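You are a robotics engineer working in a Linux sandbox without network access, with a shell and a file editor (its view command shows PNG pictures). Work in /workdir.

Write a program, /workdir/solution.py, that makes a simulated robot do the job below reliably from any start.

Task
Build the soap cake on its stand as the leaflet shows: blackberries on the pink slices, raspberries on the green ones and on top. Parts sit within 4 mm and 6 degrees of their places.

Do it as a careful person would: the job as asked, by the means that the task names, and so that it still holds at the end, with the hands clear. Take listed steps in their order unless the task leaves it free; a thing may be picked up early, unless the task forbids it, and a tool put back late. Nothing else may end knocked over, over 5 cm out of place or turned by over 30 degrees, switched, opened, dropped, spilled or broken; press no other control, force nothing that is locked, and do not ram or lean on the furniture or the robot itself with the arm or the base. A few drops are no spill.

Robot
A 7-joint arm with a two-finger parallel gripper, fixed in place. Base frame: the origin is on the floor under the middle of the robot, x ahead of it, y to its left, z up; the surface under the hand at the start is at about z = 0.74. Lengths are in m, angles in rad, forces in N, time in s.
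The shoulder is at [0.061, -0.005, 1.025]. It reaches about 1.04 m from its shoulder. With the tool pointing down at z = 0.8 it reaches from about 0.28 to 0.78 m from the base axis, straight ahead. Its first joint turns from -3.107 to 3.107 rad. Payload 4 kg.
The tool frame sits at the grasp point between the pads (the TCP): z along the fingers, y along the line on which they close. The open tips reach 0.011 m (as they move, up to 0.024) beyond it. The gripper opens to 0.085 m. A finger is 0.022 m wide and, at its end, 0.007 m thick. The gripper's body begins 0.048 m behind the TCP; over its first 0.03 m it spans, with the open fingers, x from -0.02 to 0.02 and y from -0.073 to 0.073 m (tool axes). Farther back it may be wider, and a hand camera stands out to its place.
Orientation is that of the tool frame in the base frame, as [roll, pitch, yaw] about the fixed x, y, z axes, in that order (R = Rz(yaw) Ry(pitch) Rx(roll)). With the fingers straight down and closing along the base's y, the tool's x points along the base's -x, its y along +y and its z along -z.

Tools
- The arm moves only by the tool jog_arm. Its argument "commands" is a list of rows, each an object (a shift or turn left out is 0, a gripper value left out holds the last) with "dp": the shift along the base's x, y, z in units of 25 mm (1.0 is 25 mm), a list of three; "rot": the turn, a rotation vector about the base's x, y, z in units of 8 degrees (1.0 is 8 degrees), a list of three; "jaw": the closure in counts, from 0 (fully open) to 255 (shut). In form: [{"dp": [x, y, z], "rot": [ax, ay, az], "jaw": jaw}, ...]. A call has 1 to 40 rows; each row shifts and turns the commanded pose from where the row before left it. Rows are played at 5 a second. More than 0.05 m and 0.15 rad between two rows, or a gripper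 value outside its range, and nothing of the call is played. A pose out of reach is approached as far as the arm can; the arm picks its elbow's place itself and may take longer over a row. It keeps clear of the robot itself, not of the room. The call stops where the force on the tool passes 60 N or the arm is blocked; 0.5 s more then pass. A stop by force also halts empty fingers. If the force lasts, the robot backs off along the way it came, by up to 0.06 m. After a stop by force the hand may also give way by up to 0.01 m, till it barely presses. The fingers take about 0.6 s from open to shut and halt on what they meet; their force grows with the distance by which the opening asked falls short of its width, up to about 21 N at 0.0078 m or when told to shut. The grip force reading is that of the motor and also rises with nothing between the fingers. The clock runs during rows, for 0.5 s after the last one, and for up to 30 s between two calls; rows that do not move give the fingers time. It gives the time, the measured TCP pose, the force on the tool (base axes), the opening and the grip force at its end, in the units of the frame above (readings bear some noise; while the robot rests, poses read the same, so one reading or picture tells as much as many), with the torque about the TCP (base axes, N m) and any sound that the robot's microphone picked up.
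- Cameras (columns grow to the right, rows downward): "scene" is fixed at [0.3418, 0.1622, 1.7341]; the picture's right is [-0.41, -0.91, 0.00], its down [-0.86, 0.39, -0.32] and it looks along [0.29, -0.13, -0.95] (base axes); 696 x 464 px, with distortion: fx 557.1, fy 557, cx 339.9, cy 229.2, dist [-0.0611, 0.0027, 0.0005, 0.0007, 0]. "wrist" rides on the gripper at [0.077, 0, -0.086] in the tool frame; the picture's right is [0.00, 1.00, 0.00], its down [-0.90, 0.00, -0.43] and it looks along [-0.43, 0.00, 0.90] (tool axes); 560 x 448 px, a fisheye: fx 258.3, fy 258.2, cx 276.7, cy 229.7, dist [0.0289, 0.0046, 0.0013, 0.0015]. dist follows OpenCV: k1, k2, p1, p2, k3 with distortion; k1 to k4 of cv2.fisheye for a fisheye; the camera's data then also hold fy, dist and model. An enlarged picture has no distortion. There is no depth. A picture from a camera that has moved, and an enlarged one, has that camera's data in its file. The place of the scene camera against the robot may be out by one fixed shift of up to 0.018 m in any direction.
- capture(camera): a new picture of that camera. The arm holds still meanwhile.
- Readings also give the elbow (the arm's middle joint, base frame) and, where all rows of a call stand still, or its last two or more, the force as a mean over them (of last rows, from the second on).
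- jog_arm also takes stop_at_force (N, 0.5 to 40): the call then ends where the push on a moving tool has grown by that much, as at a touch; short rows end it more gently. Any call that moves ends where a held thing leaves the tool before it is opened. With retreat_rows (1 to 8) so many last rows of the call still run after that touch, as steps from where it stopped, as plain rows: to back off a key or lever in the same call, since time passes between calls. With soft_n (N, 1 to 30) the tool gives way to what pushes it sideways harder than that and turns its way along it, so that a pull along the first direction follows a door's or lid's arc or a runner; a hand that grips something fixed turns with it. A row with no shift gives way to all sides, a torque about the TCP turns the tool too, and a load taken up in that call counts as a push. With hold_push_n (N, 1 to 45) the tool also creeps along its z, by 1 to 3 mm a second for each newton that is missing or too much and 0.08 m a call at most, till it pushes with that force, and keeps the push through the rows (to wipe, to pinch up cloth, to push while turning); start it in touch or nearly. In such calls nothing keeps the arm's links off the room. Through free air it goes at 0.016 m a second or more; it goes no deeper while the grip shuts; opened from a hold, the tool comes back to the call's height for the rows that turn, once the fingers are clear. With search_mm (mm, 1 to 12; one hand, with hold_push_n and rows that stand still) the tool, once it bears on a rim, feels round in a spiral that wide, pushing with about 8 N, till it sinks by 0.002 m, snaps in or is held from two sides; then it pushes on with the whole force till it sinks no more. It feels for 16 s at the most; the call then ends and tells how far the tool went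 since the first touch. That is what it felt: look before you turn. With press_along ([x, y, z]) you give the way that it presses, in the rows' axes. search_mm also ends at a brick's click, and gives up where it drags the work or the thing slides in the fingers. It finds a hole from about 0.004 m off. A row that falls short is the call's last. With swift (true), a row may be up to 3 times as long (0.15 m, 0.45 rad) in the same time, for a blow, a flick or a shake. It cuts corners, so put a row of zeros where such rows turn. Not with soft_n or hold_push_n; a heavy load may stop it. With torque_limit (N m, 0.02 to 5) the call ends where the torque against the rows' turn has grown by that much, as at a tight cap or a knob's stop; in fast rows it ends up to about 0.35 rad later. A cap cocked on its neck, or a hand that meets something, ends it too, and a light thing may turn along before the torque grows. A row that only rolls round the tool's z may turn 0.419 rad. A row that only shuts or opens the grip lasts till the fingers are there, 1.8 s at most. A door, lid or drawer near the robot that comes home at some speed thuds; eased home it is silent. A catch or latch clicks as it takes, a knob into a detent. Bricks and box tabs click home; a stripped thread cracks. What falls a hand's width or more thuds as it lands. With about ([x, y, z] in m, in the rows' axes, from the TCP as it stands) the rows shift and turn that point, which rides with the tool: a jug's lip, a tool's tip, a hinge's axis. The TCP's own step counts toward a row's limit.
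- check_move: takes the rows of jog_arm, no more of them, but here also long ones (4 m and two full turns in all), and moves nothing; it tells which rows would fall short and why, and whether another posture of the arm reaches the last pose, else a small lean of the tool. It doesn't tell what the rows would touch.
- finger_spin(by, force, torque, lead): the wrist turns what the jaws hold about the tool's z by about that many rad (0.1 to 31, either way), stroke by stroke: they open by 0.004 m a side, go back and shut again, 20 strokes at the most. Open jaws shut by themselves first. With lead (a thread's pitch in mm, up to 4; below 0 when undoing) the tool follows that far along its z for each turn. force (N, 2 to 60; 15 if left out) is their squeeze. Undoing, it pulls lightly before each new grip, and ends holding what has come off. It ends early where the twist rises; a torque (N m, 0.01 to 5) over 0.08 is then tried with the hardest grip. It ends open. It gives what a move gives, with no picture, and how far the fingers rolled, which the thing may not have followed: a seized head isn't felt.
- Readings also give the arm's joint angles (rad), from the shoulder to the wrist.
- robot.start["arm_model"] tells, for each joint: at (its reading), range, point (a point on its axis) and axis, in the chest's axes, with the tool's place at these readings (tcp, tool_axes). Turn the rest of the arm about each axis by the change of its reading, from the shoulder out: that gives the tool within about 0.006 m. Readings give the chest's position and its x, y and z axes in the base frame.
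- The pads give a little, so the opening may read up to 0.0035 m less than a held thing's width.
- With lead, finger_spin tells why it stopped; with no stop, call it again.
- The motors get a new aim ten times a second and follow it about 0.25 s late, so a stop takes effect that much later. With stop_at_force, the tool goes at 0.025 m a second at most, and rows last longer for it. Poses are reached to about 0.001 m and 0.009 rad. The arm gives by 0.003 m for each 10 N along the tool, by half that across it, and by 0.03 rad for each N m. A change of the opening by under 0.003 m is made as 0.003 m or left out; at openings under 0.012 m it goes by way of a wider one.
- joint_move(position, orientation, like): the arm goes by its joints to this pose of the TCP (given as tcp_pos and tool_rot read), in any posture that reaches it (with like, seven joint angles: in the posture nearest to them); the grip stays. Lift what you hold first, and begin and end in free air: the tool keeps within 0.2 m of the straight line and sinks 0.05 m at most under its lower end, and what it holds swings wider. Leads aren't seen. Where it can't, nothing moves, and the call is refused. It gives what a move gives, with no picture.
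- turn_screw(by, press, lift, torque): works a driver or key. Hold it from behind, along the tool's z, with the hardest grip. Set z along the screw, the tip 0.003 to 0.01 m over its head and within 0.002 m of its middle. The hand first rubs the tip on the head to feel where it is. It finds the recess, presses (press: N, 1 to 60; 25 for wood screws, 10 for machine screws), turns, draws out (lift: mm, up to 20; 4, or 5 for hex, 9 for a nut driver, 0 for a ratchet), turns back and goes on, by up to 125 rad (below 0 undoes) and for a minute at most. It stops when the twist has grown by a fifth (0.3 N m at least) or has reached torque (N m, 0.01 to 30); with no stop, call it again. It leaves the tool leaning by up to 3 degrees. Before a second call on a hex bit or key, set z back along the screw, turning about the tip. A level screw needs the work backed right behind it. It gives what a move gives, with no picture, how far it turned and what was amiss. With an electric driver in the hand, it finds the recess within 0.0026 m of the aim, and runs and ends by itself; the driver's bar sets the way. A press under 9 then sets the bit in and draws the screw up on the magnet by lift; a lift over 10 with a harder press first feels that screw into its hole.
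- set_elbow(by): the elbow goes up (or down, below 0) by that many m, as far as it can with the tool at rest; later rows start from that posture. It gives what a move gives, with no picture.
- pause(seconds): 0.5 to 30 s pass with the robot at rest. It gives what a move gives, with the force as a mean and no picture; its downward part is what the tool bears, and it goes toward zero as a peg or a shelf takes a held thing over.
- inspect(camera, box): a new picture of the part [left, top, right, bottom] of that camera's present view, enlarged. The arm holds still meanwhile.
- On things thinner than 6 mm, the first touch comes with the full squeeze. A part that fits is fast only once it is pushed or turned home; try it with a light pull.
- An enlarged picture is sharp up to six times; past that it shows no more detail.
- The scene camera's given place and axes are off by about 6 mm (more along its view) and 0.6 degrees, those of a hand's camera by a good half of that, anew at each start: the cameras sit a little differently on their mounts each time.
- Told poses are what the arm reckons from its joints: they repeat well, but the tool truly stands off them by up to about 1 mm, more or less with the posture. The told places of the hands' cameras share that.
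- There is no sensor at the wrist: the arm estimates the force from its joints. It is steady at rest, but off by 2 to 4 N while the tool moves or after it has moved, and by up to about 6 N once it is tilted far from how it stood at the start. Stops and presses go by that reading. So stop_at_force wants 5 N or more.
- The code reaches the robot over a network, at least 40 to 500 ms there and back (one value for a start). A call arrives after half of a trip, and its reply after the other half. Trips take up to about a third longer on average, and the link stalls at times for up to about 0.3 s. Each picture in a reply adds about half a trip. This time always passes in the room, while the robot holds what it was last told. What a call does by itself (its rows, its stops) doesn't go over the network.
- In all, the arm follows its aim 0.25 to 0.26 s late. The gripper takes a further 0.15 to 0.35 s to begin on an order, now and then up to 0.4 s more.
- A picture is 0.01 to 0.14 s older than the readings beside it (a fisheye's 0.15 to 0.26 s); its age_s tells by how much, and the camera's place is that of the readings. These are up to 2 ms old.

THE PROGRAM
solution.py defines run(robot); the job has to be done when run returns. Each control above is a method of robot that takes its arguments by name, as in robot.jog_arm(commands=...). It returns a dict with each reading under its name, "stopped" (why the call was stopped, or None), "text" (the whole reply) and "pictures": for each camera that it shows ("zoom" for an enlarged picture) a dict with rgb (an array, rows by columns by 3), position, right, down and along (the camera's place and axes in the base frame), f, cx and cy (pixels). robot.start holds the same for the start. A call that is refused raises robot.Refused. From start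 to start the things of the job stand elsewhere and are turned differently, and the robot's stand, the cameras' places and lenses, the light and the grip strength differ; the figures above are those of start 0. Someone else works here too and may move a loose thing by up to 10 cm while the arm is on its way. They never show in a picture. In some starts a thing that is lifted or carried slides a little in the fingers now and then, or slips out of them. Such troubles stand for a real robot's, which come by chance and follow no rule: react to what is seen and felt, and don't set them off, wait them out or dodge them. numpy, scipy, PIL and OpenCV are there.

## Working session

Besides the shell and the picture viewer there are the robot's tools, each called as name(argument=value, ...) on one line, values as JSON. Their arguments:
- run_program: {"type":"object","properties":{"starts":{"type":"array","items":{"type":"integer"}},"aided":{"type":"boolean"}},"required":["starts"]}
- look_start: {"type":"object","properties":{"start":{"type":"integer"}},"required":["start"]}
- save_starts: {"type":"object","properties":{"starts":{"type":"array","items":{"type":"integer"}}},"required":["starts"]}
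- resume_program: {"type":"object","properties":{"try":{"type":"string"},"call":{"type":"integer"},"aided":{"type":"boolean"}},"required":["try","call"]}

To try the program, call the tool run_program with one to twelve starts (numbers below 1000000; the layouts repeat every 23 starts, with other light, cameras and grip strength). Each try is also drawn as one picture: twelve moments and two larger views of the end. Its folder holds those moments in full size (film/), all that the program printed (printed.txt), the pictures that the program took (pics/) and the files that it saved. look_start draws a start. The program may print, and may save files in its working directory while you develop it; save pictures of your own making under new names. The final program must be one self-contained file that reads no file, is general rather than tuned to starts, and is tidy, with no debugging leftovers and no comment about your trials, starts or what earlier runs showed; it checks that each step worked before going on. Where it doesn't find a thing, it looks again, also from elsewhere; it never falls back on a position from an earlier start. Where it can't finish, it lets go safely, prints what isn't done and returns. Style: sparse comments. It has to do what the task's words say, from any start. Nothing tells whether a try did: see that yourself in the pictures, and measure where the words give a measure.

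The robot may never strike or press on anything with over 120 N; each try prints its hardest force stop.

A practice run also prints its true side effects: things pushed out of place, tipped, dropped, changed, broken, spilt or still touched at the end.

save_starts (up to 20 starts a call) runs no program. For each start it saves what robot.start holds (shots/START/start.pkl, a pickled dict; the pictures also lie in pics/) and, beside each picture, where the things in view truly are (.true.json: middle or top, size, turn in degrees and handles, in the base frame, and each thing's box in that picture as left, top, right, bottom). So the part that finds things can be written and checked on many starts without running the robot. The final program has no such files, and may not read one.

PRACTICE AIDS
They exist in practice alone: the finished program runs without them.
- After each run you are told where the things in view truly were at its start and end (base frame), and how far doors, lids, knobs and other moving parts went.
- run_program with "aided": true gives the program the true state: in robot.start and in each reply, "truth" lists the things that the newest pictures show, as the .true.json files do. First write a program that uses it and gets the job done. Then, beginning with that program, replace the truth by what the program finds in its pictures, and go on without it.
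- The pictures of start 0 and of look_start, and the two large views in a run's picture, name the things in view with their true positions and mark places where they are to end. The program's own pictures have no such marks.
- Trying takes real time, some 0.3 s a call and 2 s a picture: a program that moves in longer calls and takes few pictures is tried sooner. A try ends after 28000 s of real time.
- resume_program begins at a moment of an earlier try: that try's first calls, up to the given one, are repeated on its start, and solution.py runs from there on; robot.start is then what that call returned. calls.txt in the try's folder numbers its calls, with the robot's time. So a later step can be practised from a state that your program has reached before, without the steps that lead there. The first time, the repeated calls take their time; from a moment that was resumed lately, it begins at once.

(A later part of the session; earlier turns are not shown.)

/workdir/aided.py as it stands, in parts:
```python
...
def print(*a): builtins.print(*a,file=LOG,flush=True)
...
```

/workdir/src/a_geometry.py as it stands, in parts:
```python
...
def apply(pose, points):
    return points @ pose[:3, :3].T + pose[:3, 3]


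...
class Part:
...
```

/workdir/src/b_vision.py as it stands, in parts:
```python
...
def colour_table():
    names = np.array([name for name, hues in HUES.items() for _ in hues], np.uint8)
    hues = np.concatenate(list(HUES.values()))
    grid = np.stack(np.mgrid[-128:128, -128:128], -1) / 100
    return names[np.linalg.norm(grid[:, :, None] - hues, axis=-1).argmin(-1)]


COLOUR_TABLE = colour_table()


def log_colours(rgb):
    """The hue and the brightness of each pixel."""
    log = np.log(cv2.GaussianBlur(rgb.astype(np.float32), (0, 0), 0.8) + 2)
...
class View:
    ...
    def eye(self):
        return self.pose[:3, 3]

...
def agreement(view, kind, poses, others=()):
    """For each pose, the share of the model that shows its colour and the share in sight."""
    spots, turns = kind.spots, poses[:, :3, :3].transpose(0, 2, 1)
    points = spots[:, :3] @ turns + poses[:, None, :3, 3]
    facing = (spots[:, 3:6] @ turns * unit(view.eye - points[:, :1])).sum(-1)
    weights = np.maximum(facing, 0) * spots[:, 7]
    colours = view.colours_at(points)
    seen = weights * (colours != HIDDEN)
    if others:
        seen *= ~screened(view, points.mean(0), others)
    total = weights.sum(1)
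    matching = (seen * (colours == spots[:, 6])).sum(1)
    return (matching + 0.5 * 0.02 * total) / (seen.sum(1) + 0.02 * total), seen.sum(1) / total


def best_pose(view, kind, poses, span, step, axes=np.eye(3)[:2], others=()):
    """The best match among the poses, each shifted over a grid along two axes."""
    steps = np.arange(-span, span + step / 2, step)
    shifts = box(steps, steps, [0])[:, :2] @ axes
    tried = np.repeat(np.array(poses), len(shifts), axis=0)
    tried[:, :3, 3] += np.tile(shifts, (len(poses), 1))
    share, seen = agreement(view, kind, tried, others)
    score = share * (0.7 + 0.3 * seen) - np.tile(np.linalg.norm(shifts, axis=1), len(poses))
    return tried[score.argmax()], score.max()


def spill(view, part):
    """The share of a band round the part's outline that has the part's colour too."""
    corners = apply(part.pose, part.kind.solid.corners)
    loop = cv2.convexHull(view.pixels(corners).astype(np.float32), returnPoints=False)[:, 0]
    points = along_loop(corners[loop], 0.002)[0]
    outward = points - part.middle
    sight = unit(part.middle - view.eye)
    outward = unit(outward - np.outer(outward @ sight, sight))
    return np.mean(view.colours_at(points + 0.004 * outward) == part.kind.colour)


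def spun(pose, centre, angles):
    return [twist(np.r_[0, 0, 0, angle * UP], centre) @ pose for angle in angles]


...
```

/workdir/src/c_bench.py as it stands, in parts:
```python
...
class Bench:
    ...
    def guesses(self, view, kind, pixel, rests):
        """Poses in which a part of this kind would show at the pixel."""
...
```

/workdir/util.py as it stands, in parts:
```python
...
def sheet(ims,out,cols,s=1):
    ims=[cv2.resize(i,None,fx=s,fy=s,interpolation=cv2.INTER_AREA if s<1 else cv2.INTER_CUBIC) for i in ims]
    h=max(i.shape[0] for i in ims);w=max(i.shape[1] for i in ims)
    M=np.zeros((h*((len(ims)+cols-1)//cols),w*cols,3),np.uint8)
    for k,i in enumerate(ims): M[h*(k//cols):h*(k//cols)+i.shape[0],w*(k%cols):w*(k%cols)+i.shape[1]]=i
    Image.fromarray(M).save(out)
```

```bash
cd /workdir && cat src/c_bench.py; cat dev.py; cat t2.py; cat t3.py; cat util.py
```

```text
# ---------------------------------------------------------------- the bench

CELL = 0.003
PLAN = np.stack(np.mgrid[0.25:0.96:CELL, -0.7:0.7:CELL, 0:1], -1)[:, :, 0]


def disc(radius):
    size = 2 * int(round(radius / CELL)) + 1
    return cv2.getStructuringElement(cv2.MORPH_ELLIPSE, (size, size))


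def plan_points(cells):
    """Places on the table for (column, row) cells of the plan."""
    return PLAN[0, 0] + np.c_[cells[:, ::-1] * CELL, np.full(len(cells), TABLE)]


def regions(mask, least_area):
    opened = cv2.morphologyEx(mask.astype(np.uint8), cv2.MORPH_OPEN, disc(0.004))
    outlines = cv2.findContours(opened, cv2.RETR_EXTERNAL, cv2.CHAIN_APPROX_SIMPLE)[0]
    outlines = [o for o in outlines if cv2.contourArea(o) * CELL ** 2 > least_area]
    return sorted(outlines, key=cv2.contourArea, reverse=True)


def plan_colours(views, z):
    """Which colours some view shows at each cell of the plan at this height."""
    seen = np.array([view.colours_at(PLAN + z * UP) for view in views])
    return [(seen == colour).any(0) for colour in range(HIDDEN)]


def fixture(name, points):
    return Part(Kind(name, OTHER, points), np.eye(4))


def find_stand(views):
    colours = plan_colours(views, TABLE + STAND.height)
    inside, outside = np.pad(disc(0.084), 9).astype(float), disc(0.111) - np.pad(disc(0.099), 4) * 1.0
    steel = cv2.filter2D((colours[STEEL] & ~colours[MAT]) * 1.0, -1, inside / inside.sum())
    score = steel + 0.5 * cv2.filter2D(colours[MAT] * 1.0, -1, outside / outside.sum())
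    cell = np.unravel_index(score.argmax(), score.shape)
    if score[cell] < 0.8:
        return None
    return Part(STAND, frame(PLAN[cell] + TABLE * UP))


class Place:
    """Where a part belongs, in the axes of the part that carries it."""

    def __init__(self, kind, base, pose):
        self.kind, self.base, self.local = kind, base, pose
        self.part = None

    @property
    def pose(self):
        return self.base.part.pose @ self.local

    def miss(self, pose):
        """How far a part with this pose is from sitting here: a distance and an angle."""
        middle = self.kind.body.middle
        distance = np.linalg.norm(apply(pose, middle) - apply(self.pose, middle))
        angle = tilt_of(pose) if self.kind.round else np.linalg.norm(turn_between(self.pose, pose))
        return distance, angle


def leaflet_steps(stand):
    """The places of the cake, step by step."""
    ground = Place(STAND, None, None)
    ground.part = stand

    def slices(kind, first):
        return [Place(kind, ground, frame(yaw=first + k * np.pi / 2) @ frame((SLICE_RADIUS, 0, STAND_FLOOR)))
                for k in range(4)]

    def on_top(kind, bases):
        return [Place(kind, base, frame((base.kind.seat, 0, base.kind.height))) for base in bases]

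    pink, green = slices(PINK_SLICE, 0), slices(GREEN_SLICE, np.pi / 4)
    core = [Place(CORE, ground, frame(STAND_FLOOR * UP))]
    tier = on_top(TIER, core)
    return [pink, green, core, tier, on_top(BLACKBERRY, pink), on_top(RASPBERRY, green),
            on_top(RASPBERRY, tier)]


class Bench:
    """What stands where."""

    def __init__(self, stand, views):
        self.stand, self.steps = stand, leaflet_steps(stand)
        self.loose, self.trays, self.rims, self.leaflet = [], [], [], []
        colours = plan_colours(views, TABLE + TRAY_FLOOR)
        self.mat = cv2.morphologyEx(colours[MAT].astype(np.uint8), cv2.MORPH_OPEN, disc(0.003)) > 0
        self.mat_outline = cv2.convexHull(np.vstack(regions(self.mat, 0.01)))
        self.find_trays(colours[TRAY] | colours[STEEL])
        self.find_leaflet(colours[PAPER])

    def off_mat(self, point):
        cell = (point - PLAN[0, 0])[1::-1] / CELL
        return -cv2.pointPolygonTest(self.mat_outline, tuple(cell), True) * CELL

    def find_trays(self, grey):
        beside_stand = np.linalg.norm((PLAN - self.stand.pose[:3, 3])[..., :2], axis=-1) > 0.108
        for outline in regions(grey & ~self.mat & beside_stand, 0.025):
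            corners = plan_points(cv2.boxPoints(cv2.minAreaRect(outline)))
            middle = corners.mean(0)
            if self.off_mat(middle) > 0:
                continue
            self.trays.append(fixture("tray", np.vstack([corners, corners + TRAY_FLOOR * UP])))
            inner = corners + 0.005 * unit(middle - corners)
            for k in range(4):
                strip = np.array([corners[k], corners[k - 1], inner[k], inner[k - 1]])
                self.rims.append(fixture("rim", np.vstack([strip, strip + 0.01 * UP])))

    def find_leaflet(self, paper):
        """The leaflet stands on its edge nearest to the stand and leans back from there."""
        for outline in regions(paper & ~self.mat, 0.01)[:1]:
            corners = plan_points(cv2.approxPolyDP(cv2.convexHull(outline), 2.5, True)[:, 0])
            sides = np.roll(corners, -1, axis=0) - corners
            normals = np.cross(sides, UP)
            normals *= np.sign(((corners.mean(0) - corners) * normals).sum(1))[:, None]
            k = (normals @ unit(corners.mean(0) - self.stand.pose[:3, 3])).argmax()
            back, along = unit(normals[k]), unit(sides[k])
            foot = corners[k] + np.array([-0.012 * along, sides[k] + 0.012 * along]) - 0.003 * back
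            wedge = np.vstack([foot, foot + 0.14 * back + 0.27 * UP, foot + 0.2 * back])
            self.leaflet = [fixture("leaflet", wedge)]

    @property
    def places(self):
        return [place for step in self.steps for place in step]

    @property
    def cake(self):
        return [self.stand] + [place.part for place in self.places if place.part]

    def things(self, but=None):
        return [thing for thing in self.cake + self.loose + self.leaflet if thing is not but]

    def level(self, point):
        """The height of the table or tray under a point."""
        foot = np.r_[point[:2], TABLE + TRAY_FLOOR / 2]
        return TABLE + TRAY_FLOOR * any(tray.distance(foot) < 0 for tray in self.trays)

    def near(self, points, within, but):
        for thing in self.things(but) + self.rims:
            apart = np.linalg.norm(points[:, :2] - thing.middle[:2], axis=1)
            close = apart < thing.kind.solid.radius + within
            if close.any():
                yield thing, points[close]

    def clearance(self, points, but=None):
        gaps = [thing.distance(close).min() for thing, close in self.near(points, 0.02, but)]
        return min(gaps + [0.02])

    def rise(self, points, margin, but=None):
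        """How far the points have to go up to clear everything by the margin."""
        rises = [thing.exit(close, UP, margin).max() for thing, close in self.near(points, margin, but)]
        return max(rises + [0.0])

    def guesses(self, view, kind, pixel, rests):
        """Poses in which a part of this kind would show at the pixel."""
        poses = []
        for rest in rests:
            middle = apply(rest, kind.solid.middle)
            point = view.on_level(pixel, TABLE + middle[2])
            pose = shifted(rest, np.r_[point[:2] - middle[:2], self.level(point)])
            symmetric = kind.round and abs(rest[2, 2]) > 0.9
            poses += spun(pose, point, [0] if symmetric else np.radians(range(0, 360, 15)))
        return poses

    def identify(self, view, colour, pixel):
        """The part that best explains a patch of colour, and how well."""
        kinds = [kind for kind in KINDS if kind.colour == colour]
        best = 0, None
        for kind, rests in [(k, k.rests[:1]) for k in kinds] + [(k, k.rests[1:]) for k in kinds]:
            if best[0] > 0.8 or not rests:
                continue
            size = kind.body.radius
            pose, score = best_pose(view, kind, self.guesses(view, kind, pixel, rests), size / 3, size / 9)
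            if score < 0.5:
                continue
            turns = spun(pose, apply(pose, kind.body.middle), np.radians([-8, 0, 8]))
            part = Part(kind, best_pose(view, kind, turns, size / 8, size / 24)[0])
            edges = fit([part], [view], np.array([0.005, 0.005, 0, 0, 0, 0.1]), reaches=(0.004, 0.003))
            share, seen = agreement(view, kind, part.pose[None])
            score = share[0] * (0.5 + 0.5 * edges) * min(1, 0.2 + seen[0]) * (1 - spill(view, part))
            if score > best[0]:
                best = score, part
        return best

    def scan(self, view, known=()):
        """The loose parts that a view shows besides the known, each with a mark for how well."""
        left = np.ones(view.colours.shape, np.uint8)
        for thing in self.cake[1:] + self.leaflet + list(known):
            if apply(inverse(view.pose), thing.middle)[2] > 0.05:
                view.paint(left, apply(thing.pose, thing.kind.solid.corners), 0, margin=0.002)
        pixel_size = (view.eye[2] - TABLE) / view.f
        found = []
        for colour, size in ((GREEN, 0.03), (PINK, 0.03), (PURPLE, 0.012), (RED, 0.012), (CREAM, 0.04)):
            width = int(size / pixel_size)
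            mask = (view.colours == colour) * left
            mask = cv2.morphologyEx(mask, cv2.MORPH_OPEN, np.ones((3, 3)))
            if colour != CREAM:
                mask = cv2.morphologyEx(mask, cv2.MORPH_CLOSE, np.ones((width // 2 | 1,) * 2))
            density = cv2.GaussianBlur(mask.astype(np.float32), (0, 0), 0.4 * width)
            peaks = (density == cv2.dilate(density, np.ones((width | 1,) * 2))) & (density > 0.25)
            for row, column in sorted(np.argwhere(peaks), key=lambda at: -density[tuple(at)])[:20]:
                pixel = np.array([column, row])
                if not left[row, column] or self.off_mat(view.on_level(pixel, TABLE + 0.02)) > 0.04:
                    continue
                score, part = self.identify(view, colour, pixel)
                if score > 0.55:
                    view.paint(left, apply(part.pose, part.kind.solid.corners), 0, margin=0.002)
                    found.append((score, part))
        return found

    def take_stock(self, found):
        self.loose = []
        for _, part in sorted(found, key=lambda entry: -entry[0]):
            if all(other.distance(part.middle) > 0.003 and part.distance(other.middle) > 0.003
                   for other in self.things()):
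                self.loose.append(part)

    def missing(self):
        """The kinds of which fewer parts lie about than the cake still needs."""
        return [kind for kind in KINDS if sum(part.kind is kind for part in self.loose)
                < sum(place.kind is kind and not place.part for place in self.places)]


import pickle, sys, glob, time
import numpy as np, cv2
from util import sheet
np.set_printoptions(suppress=True,linewidth=200,precision=2)
for f in sorted(glob.glob('/workdir/src/[a-y]_*.py')): exec(compile(open(f).read(),f,'exec'))
PAL=np.array([(120,80,60),(110,110,110),(130,170,210),(255,255,255),(255,240,120),(255,130,170),(0,200,100),(220,0,0),(110,0,200),(0,80,80),(0,0,0)],np.uint8)
def tool_of(l): return frame(l['tcp'],*l['rot'][::-1])
def start_camera(s):
    d=pickle.load(open(f'/workdir/shots/{s%23}/start.pkl','rb')); return Camera(d['pictures']['wrist'],frame(d['tcp_pos'],*d['tool_rot'][::-1]))
def dots(im,px,col,r=1.0,s=1):
    for u in px: cv2.circle(im,tuple(np.round(np.clip((u+.5)*s-.5,-2000,3000)*16).astype(int)),int(16*r),col,-1,cv2.LINE_AA,4)
    return im
def overlay(view,rgb,parts,others=(),s=1):
    im=cv2.resize(rgb,None,fx=s,fy=s,interpolation=cv2.INTER_CUBIC) if s!=1 else rgb.copy()
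    for p in parts:
        P,o=model_edges(view,p,[q for q in (*parts,*others) if q is not p]); dots(im,view.pixels(P),(255,255,0),s=s)
    for c in cv2.findContours(view.hidden,cv2.RETR_LIST,cv2.CHAIN_APPROX_NONE)[0]: cv2.polylines(im,[(c*s).astype(np.int32)],True,(0,255,255))
    return im
def load9(s):
    D=pickle.load(open(f'/workdir/runs/009_start{s}/log.pkl','rb')); cam=start_camera(s)
    h=np.vstack([log_colours(l['pic']['rgb'])[0][::4,::4].reshape(-1,2) for l in D['log'][:5]]); m=np.array([0.24,-0.15])
    for r in (0.15,0.1,0.06,0.04): m=np.median(h[np.linalg.norm(h-m,axis=1)<r],0)
    cam.cast[:]=m
    t=[t for t in D['truth'] if t['name']=='cake stand'][0]
    V=[View(cam,l['pic'],l['w']) for l in D['log']]
    for v,l in zip(V,D['log']): v.rgb=l['pic']['rgb']
    st=Part(STAND,frame(np.r_[t['centre'][:2],0.74])); calibrate(cam,st,V[6:])
    return D,cam,V,st,t
from dev import *
from collections import Counter
ims=[]
for s in range(12):
    D,cam,V,st,t=load9(s); V=V[:5]
    for v in V: v.sort_colours()
    t0=time.time(); s2=find_stand(V); B=Bench(st,V); t1=time.time()
    F=[]
    for v in V: F.append(B.scan(v,[p for f in F for sc,p in f if sc>0.85]))
    pass; B.take_stock(sum(F,[])); t2=time.time()
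    T=list({tuple(t['centre']):t for t in D['truth']}.values()); err=[]
    for p in B.loose:
        u=min(T,key=lambda t:np.linalg.norm(np.array(t['centre'])-p.middle)); e=np.array(u['centre'])[:2]-p.pose[:2,3]
        if np.linalg.norm(e)<0.02: err.append([np.linalg.norm(e)*1000,0 if p.kind.round else abs(wrap(np.degrees(yaw_of(p.pose))-u['yaw'],360))])
    print(s,(s2.pose-st.pose)[:2,3]*1000,len(B.trays),B.leaflet[0].kind.body.corners[:2,:2].ravel(),len(B.loose),[k.name for k in B.missing()],'tilted',sum(tilt_of(p.pose)>0.1 for p in B.loose),np.max(err,0),np.sort([sc for f in F for sc,p in f])[:3],round(t1-t0,1),round(t2-t1,1))
    if s in (5,8):
        for v,f in zip(V,F):
            im=overlay(v,v.rgb,[p for _,p in f])
            for tr in B.trays+B.leaflet: cv2.polylines(im,[cv2.convexHull(v.pixels(tr.kind.body.corners).astype(np.int32))],True,(255,0,0))
            for sc,p in f: cv2.putText(im,f'{p.kind.name[:2]}{int(sc*100)}',tuple(v.pixels(p.middle).astype(int)+[10,-10]),0,0.4,(255,255,255))
            ims.append(im)
sheet(ims,'tmp/a.png',5,0.65)
from dev import *
ims=[]
for s in (1,2,5,7):
    D,cam,V,st,t=load9(s); V=V[:5]
    for v in V: v.sort_colours()
    B=Bench(st,V)
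    T=[t for t in {tuple(t['centre']):t for t in D['truth']}.values() if t['name'].startswith('pink')]
    for i,v in enumerate(V):
        seeds=[]; o=Bench.identify
        def idf(self,view,colour,pixel):
            r=o(self,view,colour,pixel); seeds.append((colour,pixel,r)); return r
        Bench.identify=idf; F=B.scan(v); Bench.identify=o
        for t in T:
            p=Part(PINK_SLICE,frame(np.r_[t['centre'][:2],0.744],np.radians(t['yaw'])))
            if agreement(v,p.kind,p.pose[None])[1][0]<0.8: continue
            e=fit([p],[v],np.array([0.005, 0.005, 0, 0, 0, 0.1]), reaches=(0.004, 0.003)); sh,seen=agreement(v,p.kind,p.pose[None])
            u=v.pixels(p.middle); c,px,(sc,q)=min([x for x in seeds if x[0]==PINK],key=lambda x:np.linalg.norm(x[1]-u))
            bad=q is None or q.kind is not p.kind or np.linalg.norm(turn_between(q.pose,p.pose))>0.2
            if bad or sc<0.7:
                print(s,i,'true',round(sh[0],2),round(e,2),round(spill(v,p),2),'seed off',(px-u).round(),'found',round(sc,2),q and q.kind.name,'BAD'*bad)
                if bad: ims.append(cv2.resize(cv2.getRectSubPix(dots(PAL[v.colours],[px],(0,0,255),2),(100,100),tuple(u.astype(float))),None,fx=2.5,fy=2.5,interpolation=0))
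sheet(ims[:18],'tmp/a.png',6)
import numpy as np, cv2
from PIL import Image
def sheet(ims,out,cols,s=1):
    ims=[cv2.resize(i,None,fx=s,fy=s,interpolation=cv2.INTER_AREA if s<1 else cv2.INTER_CUBIC) for i in ims]
    h=max(i.shape[0] for i in ims);w=max(i.shape[1] for i in ims)
    M=np.zeros((h*((len(ims)+cols-1)//cols),w*cols,3),np.uint8)
    for k,i in enumerate(ims): M[h*(k//cols):h*(k//cols)+i.shape[0],w*(k%cols):w*(k%cols)+i.shape[1]]=i
    Image.fromarray(M).save(out)
```

```bash
cd /workdir && sed -i "s/'BAD'\*bad/'BAD'*bool(bad)/" t3.py && python t3.py; python t2.py
```

```text
1 0 true 0.9 1.0 0.0 seed off [-12.   2.] found 0.45 pink slice BAD
1 0 true 0.8 0.94 0.0 seed off [ 3. -2.] found 0.65 pink slice BAD
1 1 true 0.77 0.81 0.01 seed off [-4.  2.] found 0.55 pink slice BAD
2 0 true 0.86 1.0 0.0 seed off [-15.   1.] found 0.44 pink slice BAD
2 0 true 0.83 0.9 0.0 seed off [ 6. -3.] found 0.65 pink slice BAD
2 3 true 0.93 0.95 0.0 seed off [ 1. -0.] found 0.6 pink slice BAD
5 0 true 0.48 0.99 0.0 seed off [-5. -2.] found 0.4 tier BAD
5 0 true 0.74 0.93 0.0 seed off [ 4. -2.] found 0.52 pink slice BAD
5 1 true 0.57 0.95 0.0 seed off [-2. -3.] found 0.4 pink slice BAD
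5 1 true 0.51 0.72 0.0 seed off [6. 1.] found 0.42 tier BAD
5 3 true 0.74 0.9 0.0 seed off [5. 8.] found 0.59 pink slice BAD
5 3 true 0.74 0.84 0.0 seed off [4. 2.] found 0.43 pink slice BAD
7 0 true 0.86 1.0 0.0 seed off [-13.   2.] found 0.45 tier BAD
7 0 true 0.8 0.99 0.0 seed off [ 3. -2.] found 0.63 pink slice BAD
7 3 true 0.9 0.93 0.0 seed off [ 0. -0.] found 0.59 pink slice BAD
7 3 true 0.84 0.89 0.0 seed off [4. 1.] found 0.61 pink slice BAD
0 [ 2.81 -3.51] 2 [ 0.8  -0.14  0.8   0.3 ] 19 [] tilted 0 [2.89 3.01] [0.56 0.57 0.63] 0.1 2.1
1 [ 3.79 -1.06] 2 [ 0.8  -0.2   0.81  0.24] 18 ['pink slice'] tilted 0 [5.3  5.22] [0.55 0.59 0.6 ] 0.1 2.5
2 [-4.89  3.22] 2 [ 0.79 -0.19  0.79  0.25] 19 [] tilted 0 [  4.85 116.67] [0.58 0.6  0.65] 0.1 3.7
3 [-1.47 -5.79] 2 [ 0.8  -0.08  0.8   0.36] 19 [] tilted 0 [3.18 2.27] [0.58 0.62 0.62] 0.1 2.2
4 [ 2.28 -3.61] 2 [ 0.79 -0.19  0.79  0.25] 19 [] tilted 0 [3.77 6.61] [0.58 0.59 0.7 ] 0.1 2.3
5 [1.94 4.47] 2 [ 0.8  -0.05  0.8   0.38] 17 ['pink slice'] tilted 1 [4.4  5.74] [0.59 0.59 0.6 ] 0.1 4.8
6 [-4.06 -1.73] 2 [ 0.8  -0.19  0.8   0.25] 19 [] tilted 0 [4.12 3.3 ] [0.58 0.59 0.67] 0.1 2.8
7 [ 2.55 -3.88] 2 [ 0.8  -0.2   0.79  0.24] 19 [] tilted 0 [  6.88 114.8 ] [0.59 0.61 0.63] 0.1 3.9
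8 [-2.82 -1.88] 2 [ 0.85 -0.22  0.86  0.22] 19 [] tilted 0 [3.61 3.32] [0.59 0.6  0.71] 0.1 3.3
9 [-1.73  3.49] 2 [ 0.8  -0.19  0.8   0.25] 19 [] tilted 0 [3.09 4.  ] [0.56 0.59 0.69] 0.1 3.4
10 [4.17 1.32] 2 [ 0.8  -0.21  0.8   0.23] 19 [] tilted 0 [3.25 3.18] [0.62 0.66 0.73] 0.1 2.5
11 [-5.48 -0.73] 2 [ 0.8  -0.19  0.8   0.25] 19 [] tilted 0 [4.26 2.65] [0.58 0.61 0.65] 0.1 3.4
```

View /workdir/start0/pics/000_scene.png

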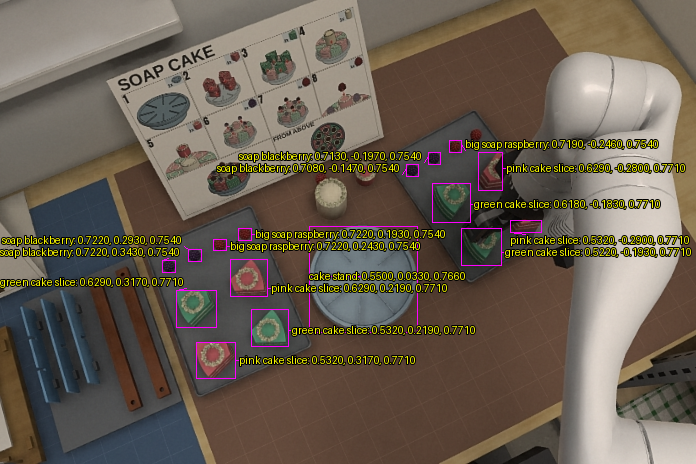

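```bash
cd /workdir && python t3.py >/dev/null
```

```text
(no output)
```

View /workdir/tmp/a.png

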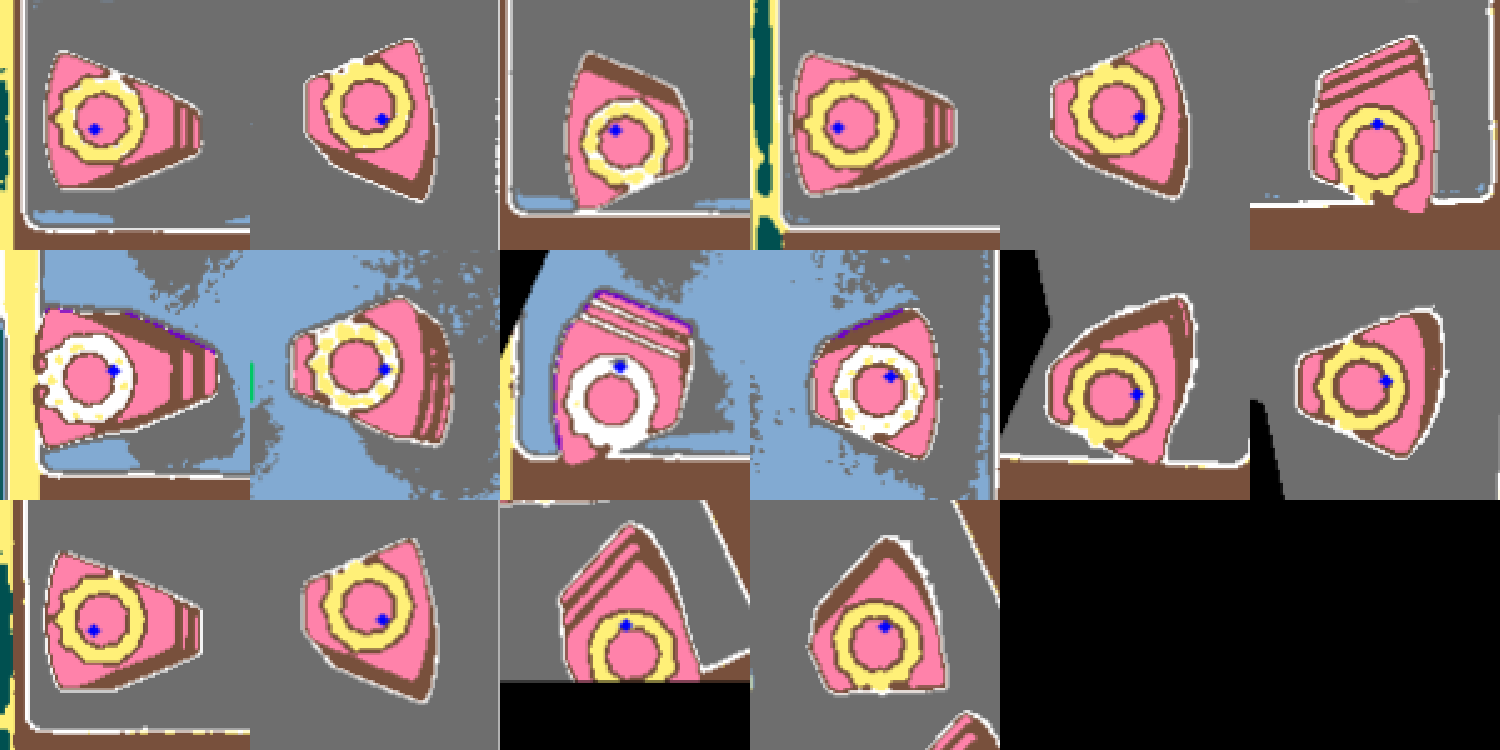

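```bash
cd /workdir && python - <<'E'
import re
p='src/b_vision.py'; s=open(p).read()
s=s.replace('''COLOUR_TABLE = colour_table()
''','''COLOUR_TABLE = colour_table()
LIKENESS = np.eye(HIDDEN + 1)   # of the colour expected and the colour seen
LIKENESS[CREAM, PAPER] = LIKENESS[RED, PINK] = LIKENESS[PINK, RED] = 0.7
LIKENESS[PINK, MAT] = 0.25
''')
s=s.replace('''    matching = (seen * (colours == spots[:, 6])).sum(1)''','''    matching = (seen * LIKENESS[spots[:, 6].astype(int), colours]).sum(1)''')
old=s[s.index('def best_pose'):s.index('def spill')]
new='''def best_pose(view, kind, poses, span, step, axes=np.eye(3)[:2], others=()):
    """The best match among the poses, each shifted over ever finer grids along two axes."""
    poses = np.array(poses)
    for keep in (8, 3, 1):
        steps = np.arange(-span, span + step / 2, step)
        shifts = box(steps, steps, [0])[:, :2] @ axes
        tried = np.repeat(poses[:, None], len(shifts), axis=1)
        tried[..., :3, 3] += shifts
        share, seen = agreement(view, kind, tried.reshape(-1, 4, 4), others)
        scores = (share * (0.7 + 0.3 * seen)).reshape(len(poses), -1) - np.linalg.norm(shifts, axis=1)
        best = np.argsort(-scores.max(1))[:keep]
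        poses = tried[best, scores[best].argmax(1)]
        span, step = step, step / 2
    return poses[0], scores.max()


'''
s=s.replace(old,new)
open(p,'w').write(s)
p='src/c_bench.py'; s=open(p).read()
s=s.replace('''            pose, score = best_pose(view, kind, self.guesses(view, kind, pixel, rests), size / 3, size / 9)
            if score < 0.5:
                continue
            turns = spun(pose, apply(pose, kind.body.middle), np.radians([-8, 0, 8]))
            part = Part(kind, best_pose(view, kind, turns, size / 8, size / 24)[0])
''','''            pose, score = best_pose(view, kind, self.guesses(view, kind, pixel, rests), 0.4 * size, 0.1 * size)
            if score < 0.5:
                continue
            part = Part(kind, pose)
''')
open(p,'w').write(s)
E
python t3.py; python t2.py
```

```text
2 0 true 0.87 0.9 0.0 seed off [ 6. -3.] found 0.64 pink slice BAD
5 1 true 0.78 0.72 0.0 seed off [6. 1.] found 0.69 pink slice 
5 3 true 0.79 0.84 0.0 seed off [4. 2.] found 0.71 pink slice BAD
7 3 true 0.92 0.93 0.0 seed off [ 0. -0.] found 0.56 pink slice BAD
0 [ 2.81 -3.51] 2 [ 0.8  -0.14  0.8   0.3 ] 19 [] tilted 0 [2.89 3.15] [0.57 0.63 0.63] 0.1 3.9
1 [ 3.79 -1.06] 2 [ 0.8  -0.2   0.81  0.24] 19 [] tilted 0 [5.46 4.65] [0.59 0.8  0.83] 0.1 2.1
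2 [-4.89  3.22] 2 [ 0.79 -0.19  0.79  0.25] 19 [] tilted 0 [4.85 2.19] [0.64 0.75 0.77] 0.1 4.9
3 [-1.47 -5.79] 2 [ 0.8  -0.08  0.8   0.36] 19 [] tilted 0 [3.1  2.56] [0.88 0.91 0.91] 0.1 1.0
4 [ 2.28 -3.61] 2 [ 0.79 -0.19  0.79  0.25] 19 [] tilted 0 [3.78 4.42] [0.65 0.8  0.86] 0.1 2.5
5 [1.94 4.47] 2 [ 0.8  -0.05  0.8   0.38] 19 [] tilted 0 [4.38 2.16] [0.61 0.67 0.69] 0.1 6.3
6 [-4.06 -1.73] 2 [ 0.8  -0.19  0.8   0.25] 19 [] tilted 0 [4.12 3.59] [0.7  0.75 0.76] 0.1 2.9
7 [ 2.55 -3.88] 2 [ 0.8  -0.2   0.79  0.24] 19 [] tilted 0 [2.93 4.11] [0.56 0.82 0.84] 0.1 3.5
8 [-2.82 -1.88] 2 [ 0.85 -0.22  0.86  0.22] 19 [] tilted 0 [3.6  3.07] [0.77 0.82 0.86] 0.1 2.6
9 [-1.73  3.49] 2 [ 0.8  -0.19  0.8   0.25] 19 [] tilted 0 [3.09 3.7 ] [0.63 0.63 0.64] 0.2 4.2
10 [4.17 1.32] 2 [ 0.8  -0.21  0.8   0.23] 19 [] tilted 0 [3.25 3.19] [0.79 0.85 0.86] 0.1 3.8
11 [-5.48 -0.73] 2 [ 0.8  -0.19  0.8   0.25] 19 [] tilted 0 [4.22 2.66] [0.62 0.64 0.68] 0.1 4.9
```

```bash
cd /workdir && cat aided.py; cat solution.py; cat base.py
```

```text
import numpy as np, pickle, time, cv2
from scipy.spatial.transform import Rotation as Rot
import builtins
LOG=open('log.txt','w')
def print(*a): builtins.print(*a,file=LOG,flush=True)
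def wrap(a): return (a+np.pi)%(2*np.pi)-np.pi
def ori(psi,lean): return Rot.from_euler('ZYX',[psi,-lean,np.pi]).as_matrix()
def tip(w): return 0.011+np.sqrt(0.05715**2-(w/2-0.0051)**2)-0.0435
def jaw(w): return int(np.clip(round((0.0853-w)/0.000335),0,255))
class A:
    def __init__(s,robot):
        s.r=robot; s.last=robot.start
        p=np.array([0.55,0.03,1.0]); s.last=robot.joint_move(position=list(p),orientation=[np.pi,0,0],like=[0.06,0.6,0,1.4,0,1.1,0])
        s.c=np.r_[p,0,0]; s.T={}
    def go(s,p,psi=None,lean=None,step=0.03,hold=0,**kw):
        c=np.r_[p,s.c[3] if psi is None else psi,s.c[4] if lean is None else lean]
        n=max(1,int(np.ceil(max(np.linalg.norm((c-s.c)[:3])/step,np.linalg.norm((c-s.c)[3:])/0.13))))
        W=np.linspace(s.c,c,n+1); rows=[{'dp':list((b-a)[:3]/0.025),'rot':list(Rot.from_matrix(ori(*b[3:])@ori(*a[3:]).T).as_rotvec()/np.radians(8))} for a,b in zip(W,W[1:])]+[{}]*hold
        s.c=c
        for i in range(0,len(rows),40):
            s.last=s.r.jog_arm(commands=rows[i:i+40],**kw)
            if s.last['stopped']:
                print('  STOP',s.last['stopped'],s.last['tcp_pos'],np.round(p,4),s.last['force'],s.last['text'][-300:].replace('\n',' | ')); s.c[:3]=s.last['tcp_pos']
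                R=Rot.from_euler('xyz',s.last['tool_rot']).as_euler('ZYX'); s.c[3]=R[0]; s.c[4]=-R[1]
                return False
        return True
    def grip(s,w): s.last=s.r.jog_arm(commands=[{'jaw':jaw(w) if w else 255},{}]); return s.last['grip_width']
    def see(s,cam='wrist'):
        return s.r.capture(camera=cam)['truth']
    def near(s,name,p,T=None):
        T=[t for t in (T or s.last['truth']) if t['name']==name]
        return min(T,key=lambda t:np.linalg.norm(np.array(t['centre'])-p)) if T else None
    def inhand(s,name,tag):
        t=s.near(name,np.array(s.last['tcp_pos']))
        if t: print('  ',tag,'t',s.last['time_s'],'off',np.round((np.array(t['centre'])-s.last['tcp_pos'])*1000,1),'yaw',round(np.degrees(wrap(np.radians(t['yaw'])-s.c[3]))),'tilt',t['tilt'],'w',s.last['grip_width'],s.last['gripper_force'],s.last['force'],[l for l in s.last['text'].split('\n') if 'sound' in l or 'heard' in l])
def run(robot):
    a=A(robot)
    T=a.see()
    for t in robot.start['truth']:
        if not any(np.linalg.norm(np.array(t['centre'])-u['centre'])<0.01 for u in T): T.append(t)
    st=[t for t in T if t['name']=='cake stand'][0]
    S=np.array(st['centre']); th0=wrap(4*np.radians(st['yaw']))/4
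    for name,k0 in [('pink cake slice',0),('green cake slice',1),('soap blackberry',0),('big soap raspberry',1)]:
        free=[th0+np.pi/4*k for k in range(k0,8,2)]
        for t in [t for t in T if t['name']==name][:4]:
            sl='slice' in name; p=np.array(t['centre']); p0=p.copy()
            for it in range(4):
                az=np.arctan2(p[1],p[0]-0.06); r=np.hypot(p[1],p[0]-0.06)
                if sl:
                    th=np.radians(t['yaw']); psi=wrap(2*(th+np.pi/2))/2; lean=0
                else: psi=az; lean=max(0.,np.arcsin((r-0.69)/0.31))
                a.go([*a.c[:2],0.91]); a.go([*p[:2],0.91],psi,lean); a.grip(0.07 if sl else 0.04)
                w=0.052 if sl else 0.021; Rz=ori(psi,lean)[:,2]
                g=np.r_[p[:2],t['foot_top_z'][0]+(0.025 if sl else 0.004+0.011*np.sin(lean)*0.5)]-Rz*tip(w)
                for d in (0.09,0.06,0.04,0.02,0):
                    a.go(g-Rz*d,step=0.01,stop_at_force=8)
                    t=a.near(name,p,a.see() if d==0.09 else None); q=np.array(t['centre'])
                    if np.linalg.norm(q-p)>0.002: break
                else: break
                print('MOVED',name,'d',d,p,[(u['centre'],u['yaw']) for u in a.see() if u['name']==name],a.last['time_s'])
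                t=[u for u in a.see()+a.see('scene') if u['name']==name and u['centre'][2]<0.79 and min(np.linalg.norm(np.array(u['centre'])-v['centre']) for v in T)>0.002][0]; p=np.array(t['centre'])
            print(name,p,'lean',round(lean,2),'q',a.last['joint angles'])
            a.inhand(name,'pre'); a.grip(0); a.inhand(name,'gripped')
            a.go(g+[0,0,0.02]); a.inhand(name,'up2')
            a.go([*g[:2],0.905]); a.inhand(name,'up')
            st2=a.near('cake stand',S)
            if st2 and np.linalg.norm(S-st2['centre'])>0.002: print('STAND MOVED',S,st2); S=np.array(st2['centre'])
            if sl:
                tt=min(free,key=lambda f:abs(wrap(psi+f-th))); psi2=wrap(psi+tt-th); z=0.786-t['foot_top_z'][0]+g[2]+0.0005
            else: tt=free[0]; psi2=0; z=0.833-t['foot_top_z'][0]+g[2]+0.003
            free.remove(tt)
            d=S[:2]+(0.056 if sl else 0.0572)*np.array([np.cos(tt),np.sin(tt)])-ori(psi2,lean)[:2,2]*tip(w)
            a.go([*(d+g[:2])/2,0.905],(psi+psi2)/2); a.inhand(name,'mid')
            a.go([*d,0.905],psi2); a.see(); a.inhand(name,'over')
            if a.last['grip_width']<0.01:
                print('LOST',[(u['centre'],u['yaw'],u['tilt']) for u in a.see('scene')+a.see() if u['name']==name]); continue
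            u=a.near(name,np.array(a.last['tcp_pos'])); e=S[:2]+(0.056 if sl else 0.0572)*np.array([np.cos(tt),np.sin(tt)])-u['centre'][:2]; d=d+e
            z=(0.786 if sl else 0.836)+a.last['tcp_pos'][2]-u['foot_top_z'][0]; a.go([*d,0.905])
            a.go([*d,z+0.01],step=0.005,stop_at_force=8) and a.go([*d,z],step=0.002,stop_at_force=6); a.inhand(name,'down')
            a.grip(w+0.008); a.inhand(name,'open')
            a.go([*d,0.91]); a.inhand(name,'away')
            if abs(a.last['joint angles'][2])>0.7: a.last=robot.set_elbow(by=0.2); print('elbow',a.last['joint angles'],a.last['tcp_pos'],a.c)
    a.go([*a.c[:2],1.0]); a.see()
import numpy as np, pickle
from scipy.spatial.transform import Rotation as Rot
LOG=open('log.txt','w')
FLIP=np.diag([1.,-1,-1])
def wrap(a): return (a+np.pi)%(2*np.pi)-np.pi
def ori(c): return Rot.from_euler('ZYX',c[3:]).as_matrix()@FLIP
class A:
    def __init__(s,robot):
        s.r=robot; s.log=[]
        s.last=robot.joint_move(position=[0.5,0.0,1.05],orientation=[np.pi,0,0],like=[0,0.6,0,1.4,0,1.1,0])
    def now(s):
        e=Rot.from_matrix(Rot.from_euler('xyz',s.last['tool_rot']).as_matrix()@FLIP).as_euler('ZYX')
        return np.r_[s.last['tcp_pos'],e]
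    def go(s,c,hold=0):
        a=s.now(); c=np.array(c,float)
        n=max(1,int(np.ceil(max(np.linalg.norm((c-a)[:3])/0.035,np.linalg.norm((c-a)[3:])/0.13))))
        W=np.linspace(a,c,n+1); rows=[{'dp':list((b-a)[:3]/0.025),'rot':list(Rot.from_matrix(ori(b)@ori(a).T).as_rotvec()/np.radians(8))} for a,b in zip(W,W[1:])]+[{}]*hold
        s.last=s.r.jog_arm(commands=rows)
        print('go',np.round(c,3),np.round((s.now()-c)*1000,1),s.last['stopped'],s.last['joint angles'],file=LOG,flush=True)
    def zoom(s,box,tag):
        r=s.r.inspect(camera='wrist',box=[int(b) for b in box])
        s.log.append(dict(tag=tag,tcp=r.get('tcp_pos',s.last['tcp_pos']),rot=r.get('tool_rot',s.last['tool_rot']),w=s.last['grip_width'],box=box,pic=r['pictures']['zoom'],truth=r.get('truth'),keys=list(r)))
    def look(s,P,rad,tag=''):
        R=ori(s.now()); c=s.now()[:3]+R@[0.077,0,-0.086]
        M=R@np.array([[0,1,0],[-.9035,0,-.4286],[-.4286,0,.9035]]).T
        q=(np.array(P)-c)@M; d=np.linalg.norm(q)
        th=np.arccos(q[2]/d); uv=q[:2]/max(1e-9,np.linalg.norm(q[:2]))*th*(1+0.029*th*th)*258.3+[276.7,229.7]
        h=258.3*np.arctan(rad/d)
        return s.zoom([max(0,uv[0]-h),max(0,uv[1]-h),min(560,uv[0]+h),min(448,uv[1]+h)],tag=tag)
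def run(robot):
    a=A(robot)
    for x,y in [(0.46,0.15),(0.62,0.32),(0.70,0.05),(0.64,-0.28),(0.46,-0.25)]:
        a.go([x,y,1.05,0,-0.44,0],1); a.zoom([117,50,437,370],'survey')
    T=[t for l in a.log for t in l['truth']]+robot.start['truth']
    S=np.array([t for t in T if t['name']=='cake stand'][0]['centre']); S[2]=0.79
    for psi,lean,d,off in [(0,0,0.24,0),(0,0.44,0.2,0.1),(1.2,0,0.2,0.1),(2.4,0,0.24,0),(0,-0.1,0.17,0.15),(-1.2,0,0.2,0.1),(-2.4,0,0.24,0)]:
        c=np.r_[0,0,0,psi,-lean,0]; R=ori(c); b=0.443-off
        c[:3]=S-R@([0.077,0,-0.086]+d*np.array([-np.sin(b),0,np.cos(b)]))
        a.go(c,1); a.look(S,0.115,'stand')
    g=a.now()
    for k in range(4): a.go(g+[0.002,0.001,-0.002,0.01,0,0])
    for k in range(4): a.go(g+[0.002,0.001,-0.008,0.01,0,0])
    for k in range(4): a.go(g+[0.05,0.001,0.02,0.5,0,0])
    pickle.dump(dict(log=a.log,truth=T),open('log.pkl','wb'))
import numpy as np, pickle, time, cv2
from scipy.spatial.transform import Rotation as Rot
def rpy(r): return Rot.from_euler('xyz', r).as_matrix()
def down(psi,tilt=0,az=0):
    R=Rot.from_euler('xyz',[np.pi,0,psi]).as_matrix()
    return Rot.from_rotvec(tilt*np.array([np.sin(az),-np.cos(az),0])).as_matrix()@R
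def project(pic,P):
    q=(np.atleast_2d(P)-pic['position'])@np.array([pic['right'],pic['down'],pic['along']]).T
    return q[:,:2]/q[:,2:]*pic['f']+[pic['cx'],pic['cy']]
class A:
    def __init__(s,robot):
        s.r=robot; s.last=robot.start; s.log=[]
    @property
    def p(s): return np.array(s.last['tcp_pos'])
    @property
    def R(s): return rpy(s.last['tool_rot'])
    def show(s,tag=''):
        print(tag,s.last['tcp_pos'],s.last['tool_rot'],s.last['stopped'],'t',s.last['time_s'],s.last['joint angles'],s.last['force'],s.last['grip_width'],s.last['gripper_force'])
    def go(s,p,R=None,jaw=None,step=0.04,hold=1,**kw):
        R=s.R if R is None else R
        d=np.array(p)-s.p; w=Rot.from_matrix(R@s.R.T).as_rotvec()
        n=max(1,int(np.ceil(max(np.linalg.norm(d)/step,np.linalg.norm(w)/0.14))))
        row={'dp':list(d/n/0.025),'rot':list(w/n/np.radians(8))}
        if jaw is not None: row['jaw']=jaw
        s.last=s.r.jog_arm(commands=[row]*n+[{}]*hold,**kw)
        print('go',np.round(p,4),'err',np.round((s.p-p)*1000,1),np.round(Rot.from_matrix(s.R@R.T).as_rotvec(),4),s.last['stopped'],'t',s.last['time_s'],s.last['joint angles'],s.last['force'],s.last['grip_width'])
        return s.last
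    def rows(s,rows,**kw):
        s.last=s.r.jog_arm(commands=rows,**kw); s.show('rows')
    def home(s,p):
        az=np.arctan2(p[1],p[0]-0.06)
        s.last=s.r.joint_move(position=list(p),orientation=[np.pi,0,0],like=[az,0.6,0,1.4,0,1.1,-az]); s.show('home')
    def zoom(s,box,cam='wrist',tag=''):
        r=s.r.inspect(camera=cam,box=[int(b) for b in box])
        s.log.append(dict(tag=tag,tcp=s.last['tcp_pos'],rot=s.last['tool_rot'],w=s.last['grip_width'],box=box,pic=r['pictures']['zoom'],truth=r.get('truth')))
        return r
    def look(s,P,rad,tag=''):
        c=s.p+s.R@[0.077,0,-0.086]
        M=s.R@np.array([[0,1,0],[-.9035,0,-.4286],[-.4286,0,.9035]]).T
        q=(np.array(P)-c)@M; d=np.linalg.norm(q)
        th=np.arccos(q[2]/d); uv=q[:2]/max(1e-9,np.linalg.norm(q[:2]))*th*(1+0.029*th*th)*258.3+[276.7,229.7]
        h=258.3*np.arctan(rad/d)
        return s.zoom([max(0,uv[0]-h),max(0,uv[1]-h),min(560,uv[0]+h),min(448,uv[1]+h)],tag=tag)
```

```bash
cd /workdir && python - <<'E'
import pickle
d=pickle.load(open('shots/0/start.pkl','rb'))
for k,v in d.items():
    if k=='pictures': print(k,{c:list(p.keys()) for c,p in v.items()})
    else: print(k,str(v)[:900])
E
ls runs; ls runs/009_start0; head -30 runs/009_start0/calls.txt | cut -c1-220
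```

```text
stopped None
text time_s: 0.0
tcp_pos: [0.4893, -0.1473, 1.0172]
tool_rot: [3.142, 0.0, -3.14]
force: [0.0, 0.0, 0.0]
wrist_torque: [0.0, 0.0, 0.0]
grip_width: 0.0853
gripper_force: 0.1
joint angles: [0.164, 0.426, 0.749, 1.51, -0.295, 1.321, -2.527]
elbow: [0.2359, 0.0218, 1.4061]
chest position: [-0.0, -0.0001, 1.0248]
chest axes: [[1.0, 0.0004, 0.0], [-0.0004, 1.0, 0.0], [0.0, 0.0, 1.0]]
time_s 0.0
tcp_pos [0.4893, -0.1473, 1.0172]
tool_rot [3.142, 0.0, -3.14]
force [0.0, 0.0, 0.0]
wrist_torque [0.0, 0.0, 0.0]
grip_width 0.0853
gripper_force 0.1
joint angles [0.164, 0.426, 0.749, 1.51, -0.295, 1.321, -2.527]
elbow [0.2359, 0.0218, 1.4061]
chest position [-0.0, -0.0001, 1.0248]
chest axes [[1.0, 0.0004, 0.0], [-0.0004, 1.0, 0.0], [0.0, 0.0, 1.0]]
pictures {'scene': ['position', 'right', 'down', 'along', 'f', 'cx', 'cy', 'fy', 'dist', 'model', 'age_s', 'rgb'], 'wrist': ['position', 'right', 'down', 'along', 'f', 'cx', 'cy', 'fy', 'dist', 'model', 'age_s', 'rgb']}
arm_model {'at': [0.16476, 0.42569, 0.7491, 1.51023, -0.29461, 1.32139, -2.52793], 'range': [[-3.05433, 3.05433], [-2.19911, 2.19911], [-3.05433, 3.05433], [0.03491, 2.53073], [-3.05433, 3.05433], [-2.04204, 2.04204], [-3.05433, 3.05433]], 'point': [[0.06, 0.0, -0.1284], [0.0609, -0.0053, 0.0], [0.1476, 0.0027, 0.1916], [0.2365, 0.0222, 0.3814], [0.4048, -0.0887, 0.3282], [0.4889, -0.1476, 0.3021], [0.4891, -0.1475, 0.1346]], 'axis': [[0.0, 0.0, 1.0], [-0.164, 0.9865, 0.0], [-0.4074, -0.0677, -0.9108], [0.4917, 0.8241, -0.2812], [-0.7928, 0.5573, 0.2467], [0.5751, 0.8181, 0.0002], [-0.0001, -0.0001, 1.0]], 'slides': [False, False, False, False, False, False, False], 'tcp': [0.4891, -0.1474, -0.0074], 'tool_axes': [[-1.0, -0.0009, -0.0001], [-0.0009, 1.0, 0.0001], [0.0001, 0.0001, -1.0]]}
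002_start0
003_start0
004_start0
005_start0
006_start0
007_start1
007_start2
007_start3
007_start4
007_start5
007_start6
007_start7
007_start8
008_start7
009_start0
009_start1
009_start10
009_start11
009_start2
009_start3
009_start4
009_start5
009_start6
009_start7
009_start8
009_start9
calls.txt
film
film.png
log.pkl
log.txt
pics
printed.txt
solution.py
1 7.8 s joint_move
2 10.4 s jog_arm
3 10.4 s inspect
4 12.8 s jog_arm
5 12.9 s inspect
6 15.7 s jog_arm
7 15.8 s inspect
8 19.4 s jog_arm
9 19.5 s inspect
10 21.5 s jog_arm
11 21.6 s inspect
12 26.2 s jog_arm
13 26.3 s inspect
14 29.3 s jog_arm
15 29.4 s inspect
16 32.4 s jog_arm
17 32.4 s inspect
18 35.3 s jog_arm
19 35.4 s inspect
20 40.0 s jog_arm
21 40.1 s inspect
22 43.0 s jog_arm
23 43.0 s inspect
24 45.9 s jog_arm
25 46.0 s inspect
26 46.8 s jog_arm
27 47.6 s jog_arm
28 48.4 s jog_arm
29 49.2 s jog_arm
30 50.0 s jog_arm
```

```bash
cd /workdir && python - <<'E'
from dev import *
ims=[]
for r in ('004_start0','005_start0'):
    D=pickle.load(open(f'runs/{r}/log.pkl','rb')); L=D['log'] if isinstance(D,dict) else D
    print([(i,l['tag'],l['pic']['rgb'].shape[:2],round(l['w'],3)) for i,l in enumerate(L)])
    seen={}
    for l in L:
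        seen.setdefault(l['tag'],[]).append(l['pic']['rgb'])
    for k,v in seen.items(): ims.append(cv2.resize(v[len(v)//2],(380,380)))
sheet(ims[:8],'tmp/a.png',4)
E
```

```text
[(0, 'stand', (560, 560), 0.085), (1, 'stand', (560, 560), 0.085), (2, 'stand', (560, 560), 0.085), (3, 'stand', (560, 560), 0.085), (4, 'stand', (560, 560), 0.085), (5, 'stand', (560, 560), 0.085), (6, 'stand', (560, 560), 0.085), (7, 'stand', (560, 560), 0.085), (8, 'stand', (560, 560), 0.085), (9, 'stand', (560, 560), 0.085), (10, 'stand', (560, 560), 0.085), (11, 'fing', (560, 560), 0.085), (12, 'fing', (560, 560), 0.075), (13, 'fing', (560, 560), 0.065), (14, 'fing', (560, 560), 0.055), (15, 'fing', (560, 560), 0.045), (16, 'fing', (560, 560), 0.035), (17, 'fing', (560, 560), 0.025), (18, 'fing', (560, 560), 0.015), (19, 'fing', (560, 560), 0.004), (20, 'fing', (560, 560), 0.0), (21, 'fing', (560, 560), 0.085), (22, 'slice', (560, 560), 0.085), (23, 'slice', (560, 560), 0.085), (24, 'slice', (560, 560), 0.085), (25, 'slice', (560, 560), 0.085), (26, 'slice', (560, 560), 0.085), (27, 'slice', (560, 560), 0.085), (28, 'slice', (560, 560), 0.085), (29, 'slice', (560, 560), 0.085)]
[(0, 'rim', (560, 560), 0.085), (1, 'rim', (560, 560), 0.085), (2, 'rim', (560, 560), 0.085), (3, 'rim', (560, 560), 0.085), (4, 'core', (560, 560), 0.085), (5, 'tier', (560, 560), 0.085), (6, 'top', (560, 560), 0.085), (7, 'core', (560, 560), 0.085), (8, 'tier', (560, 560), 0.085), (9, 'top', (560, 560), 0.085), (10, 'core', (560, 560), 0.085), (11, 'tier', (560, 560), 0.085), (12, 'top', (560, 560), 0.085), (13, 'core', (560, 560), 0.085), (14, 'tier', (560, 560), 0.085), (15, 'top', (560, 560), 0.085), (16, 'core', (560, 560), 0.085), (17, 'tier', (560, 560), 0.085), (18, 'top', (560, 560), 0.085), (19, 'berry',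 (560, 560), 0.085), (20, 'berry', (560, 560), 0.085), (21, 'berry', (560, 560), 0.085), (22, 'berry', (560, 560), 0.085), (23, 'berry', (560, 560), 0.085), (24, 'berry', (560, 560), 0.085), (25, 'berry', (560, 560), 0.085), (26, 'berry', (560, 560), 0.085)]
```

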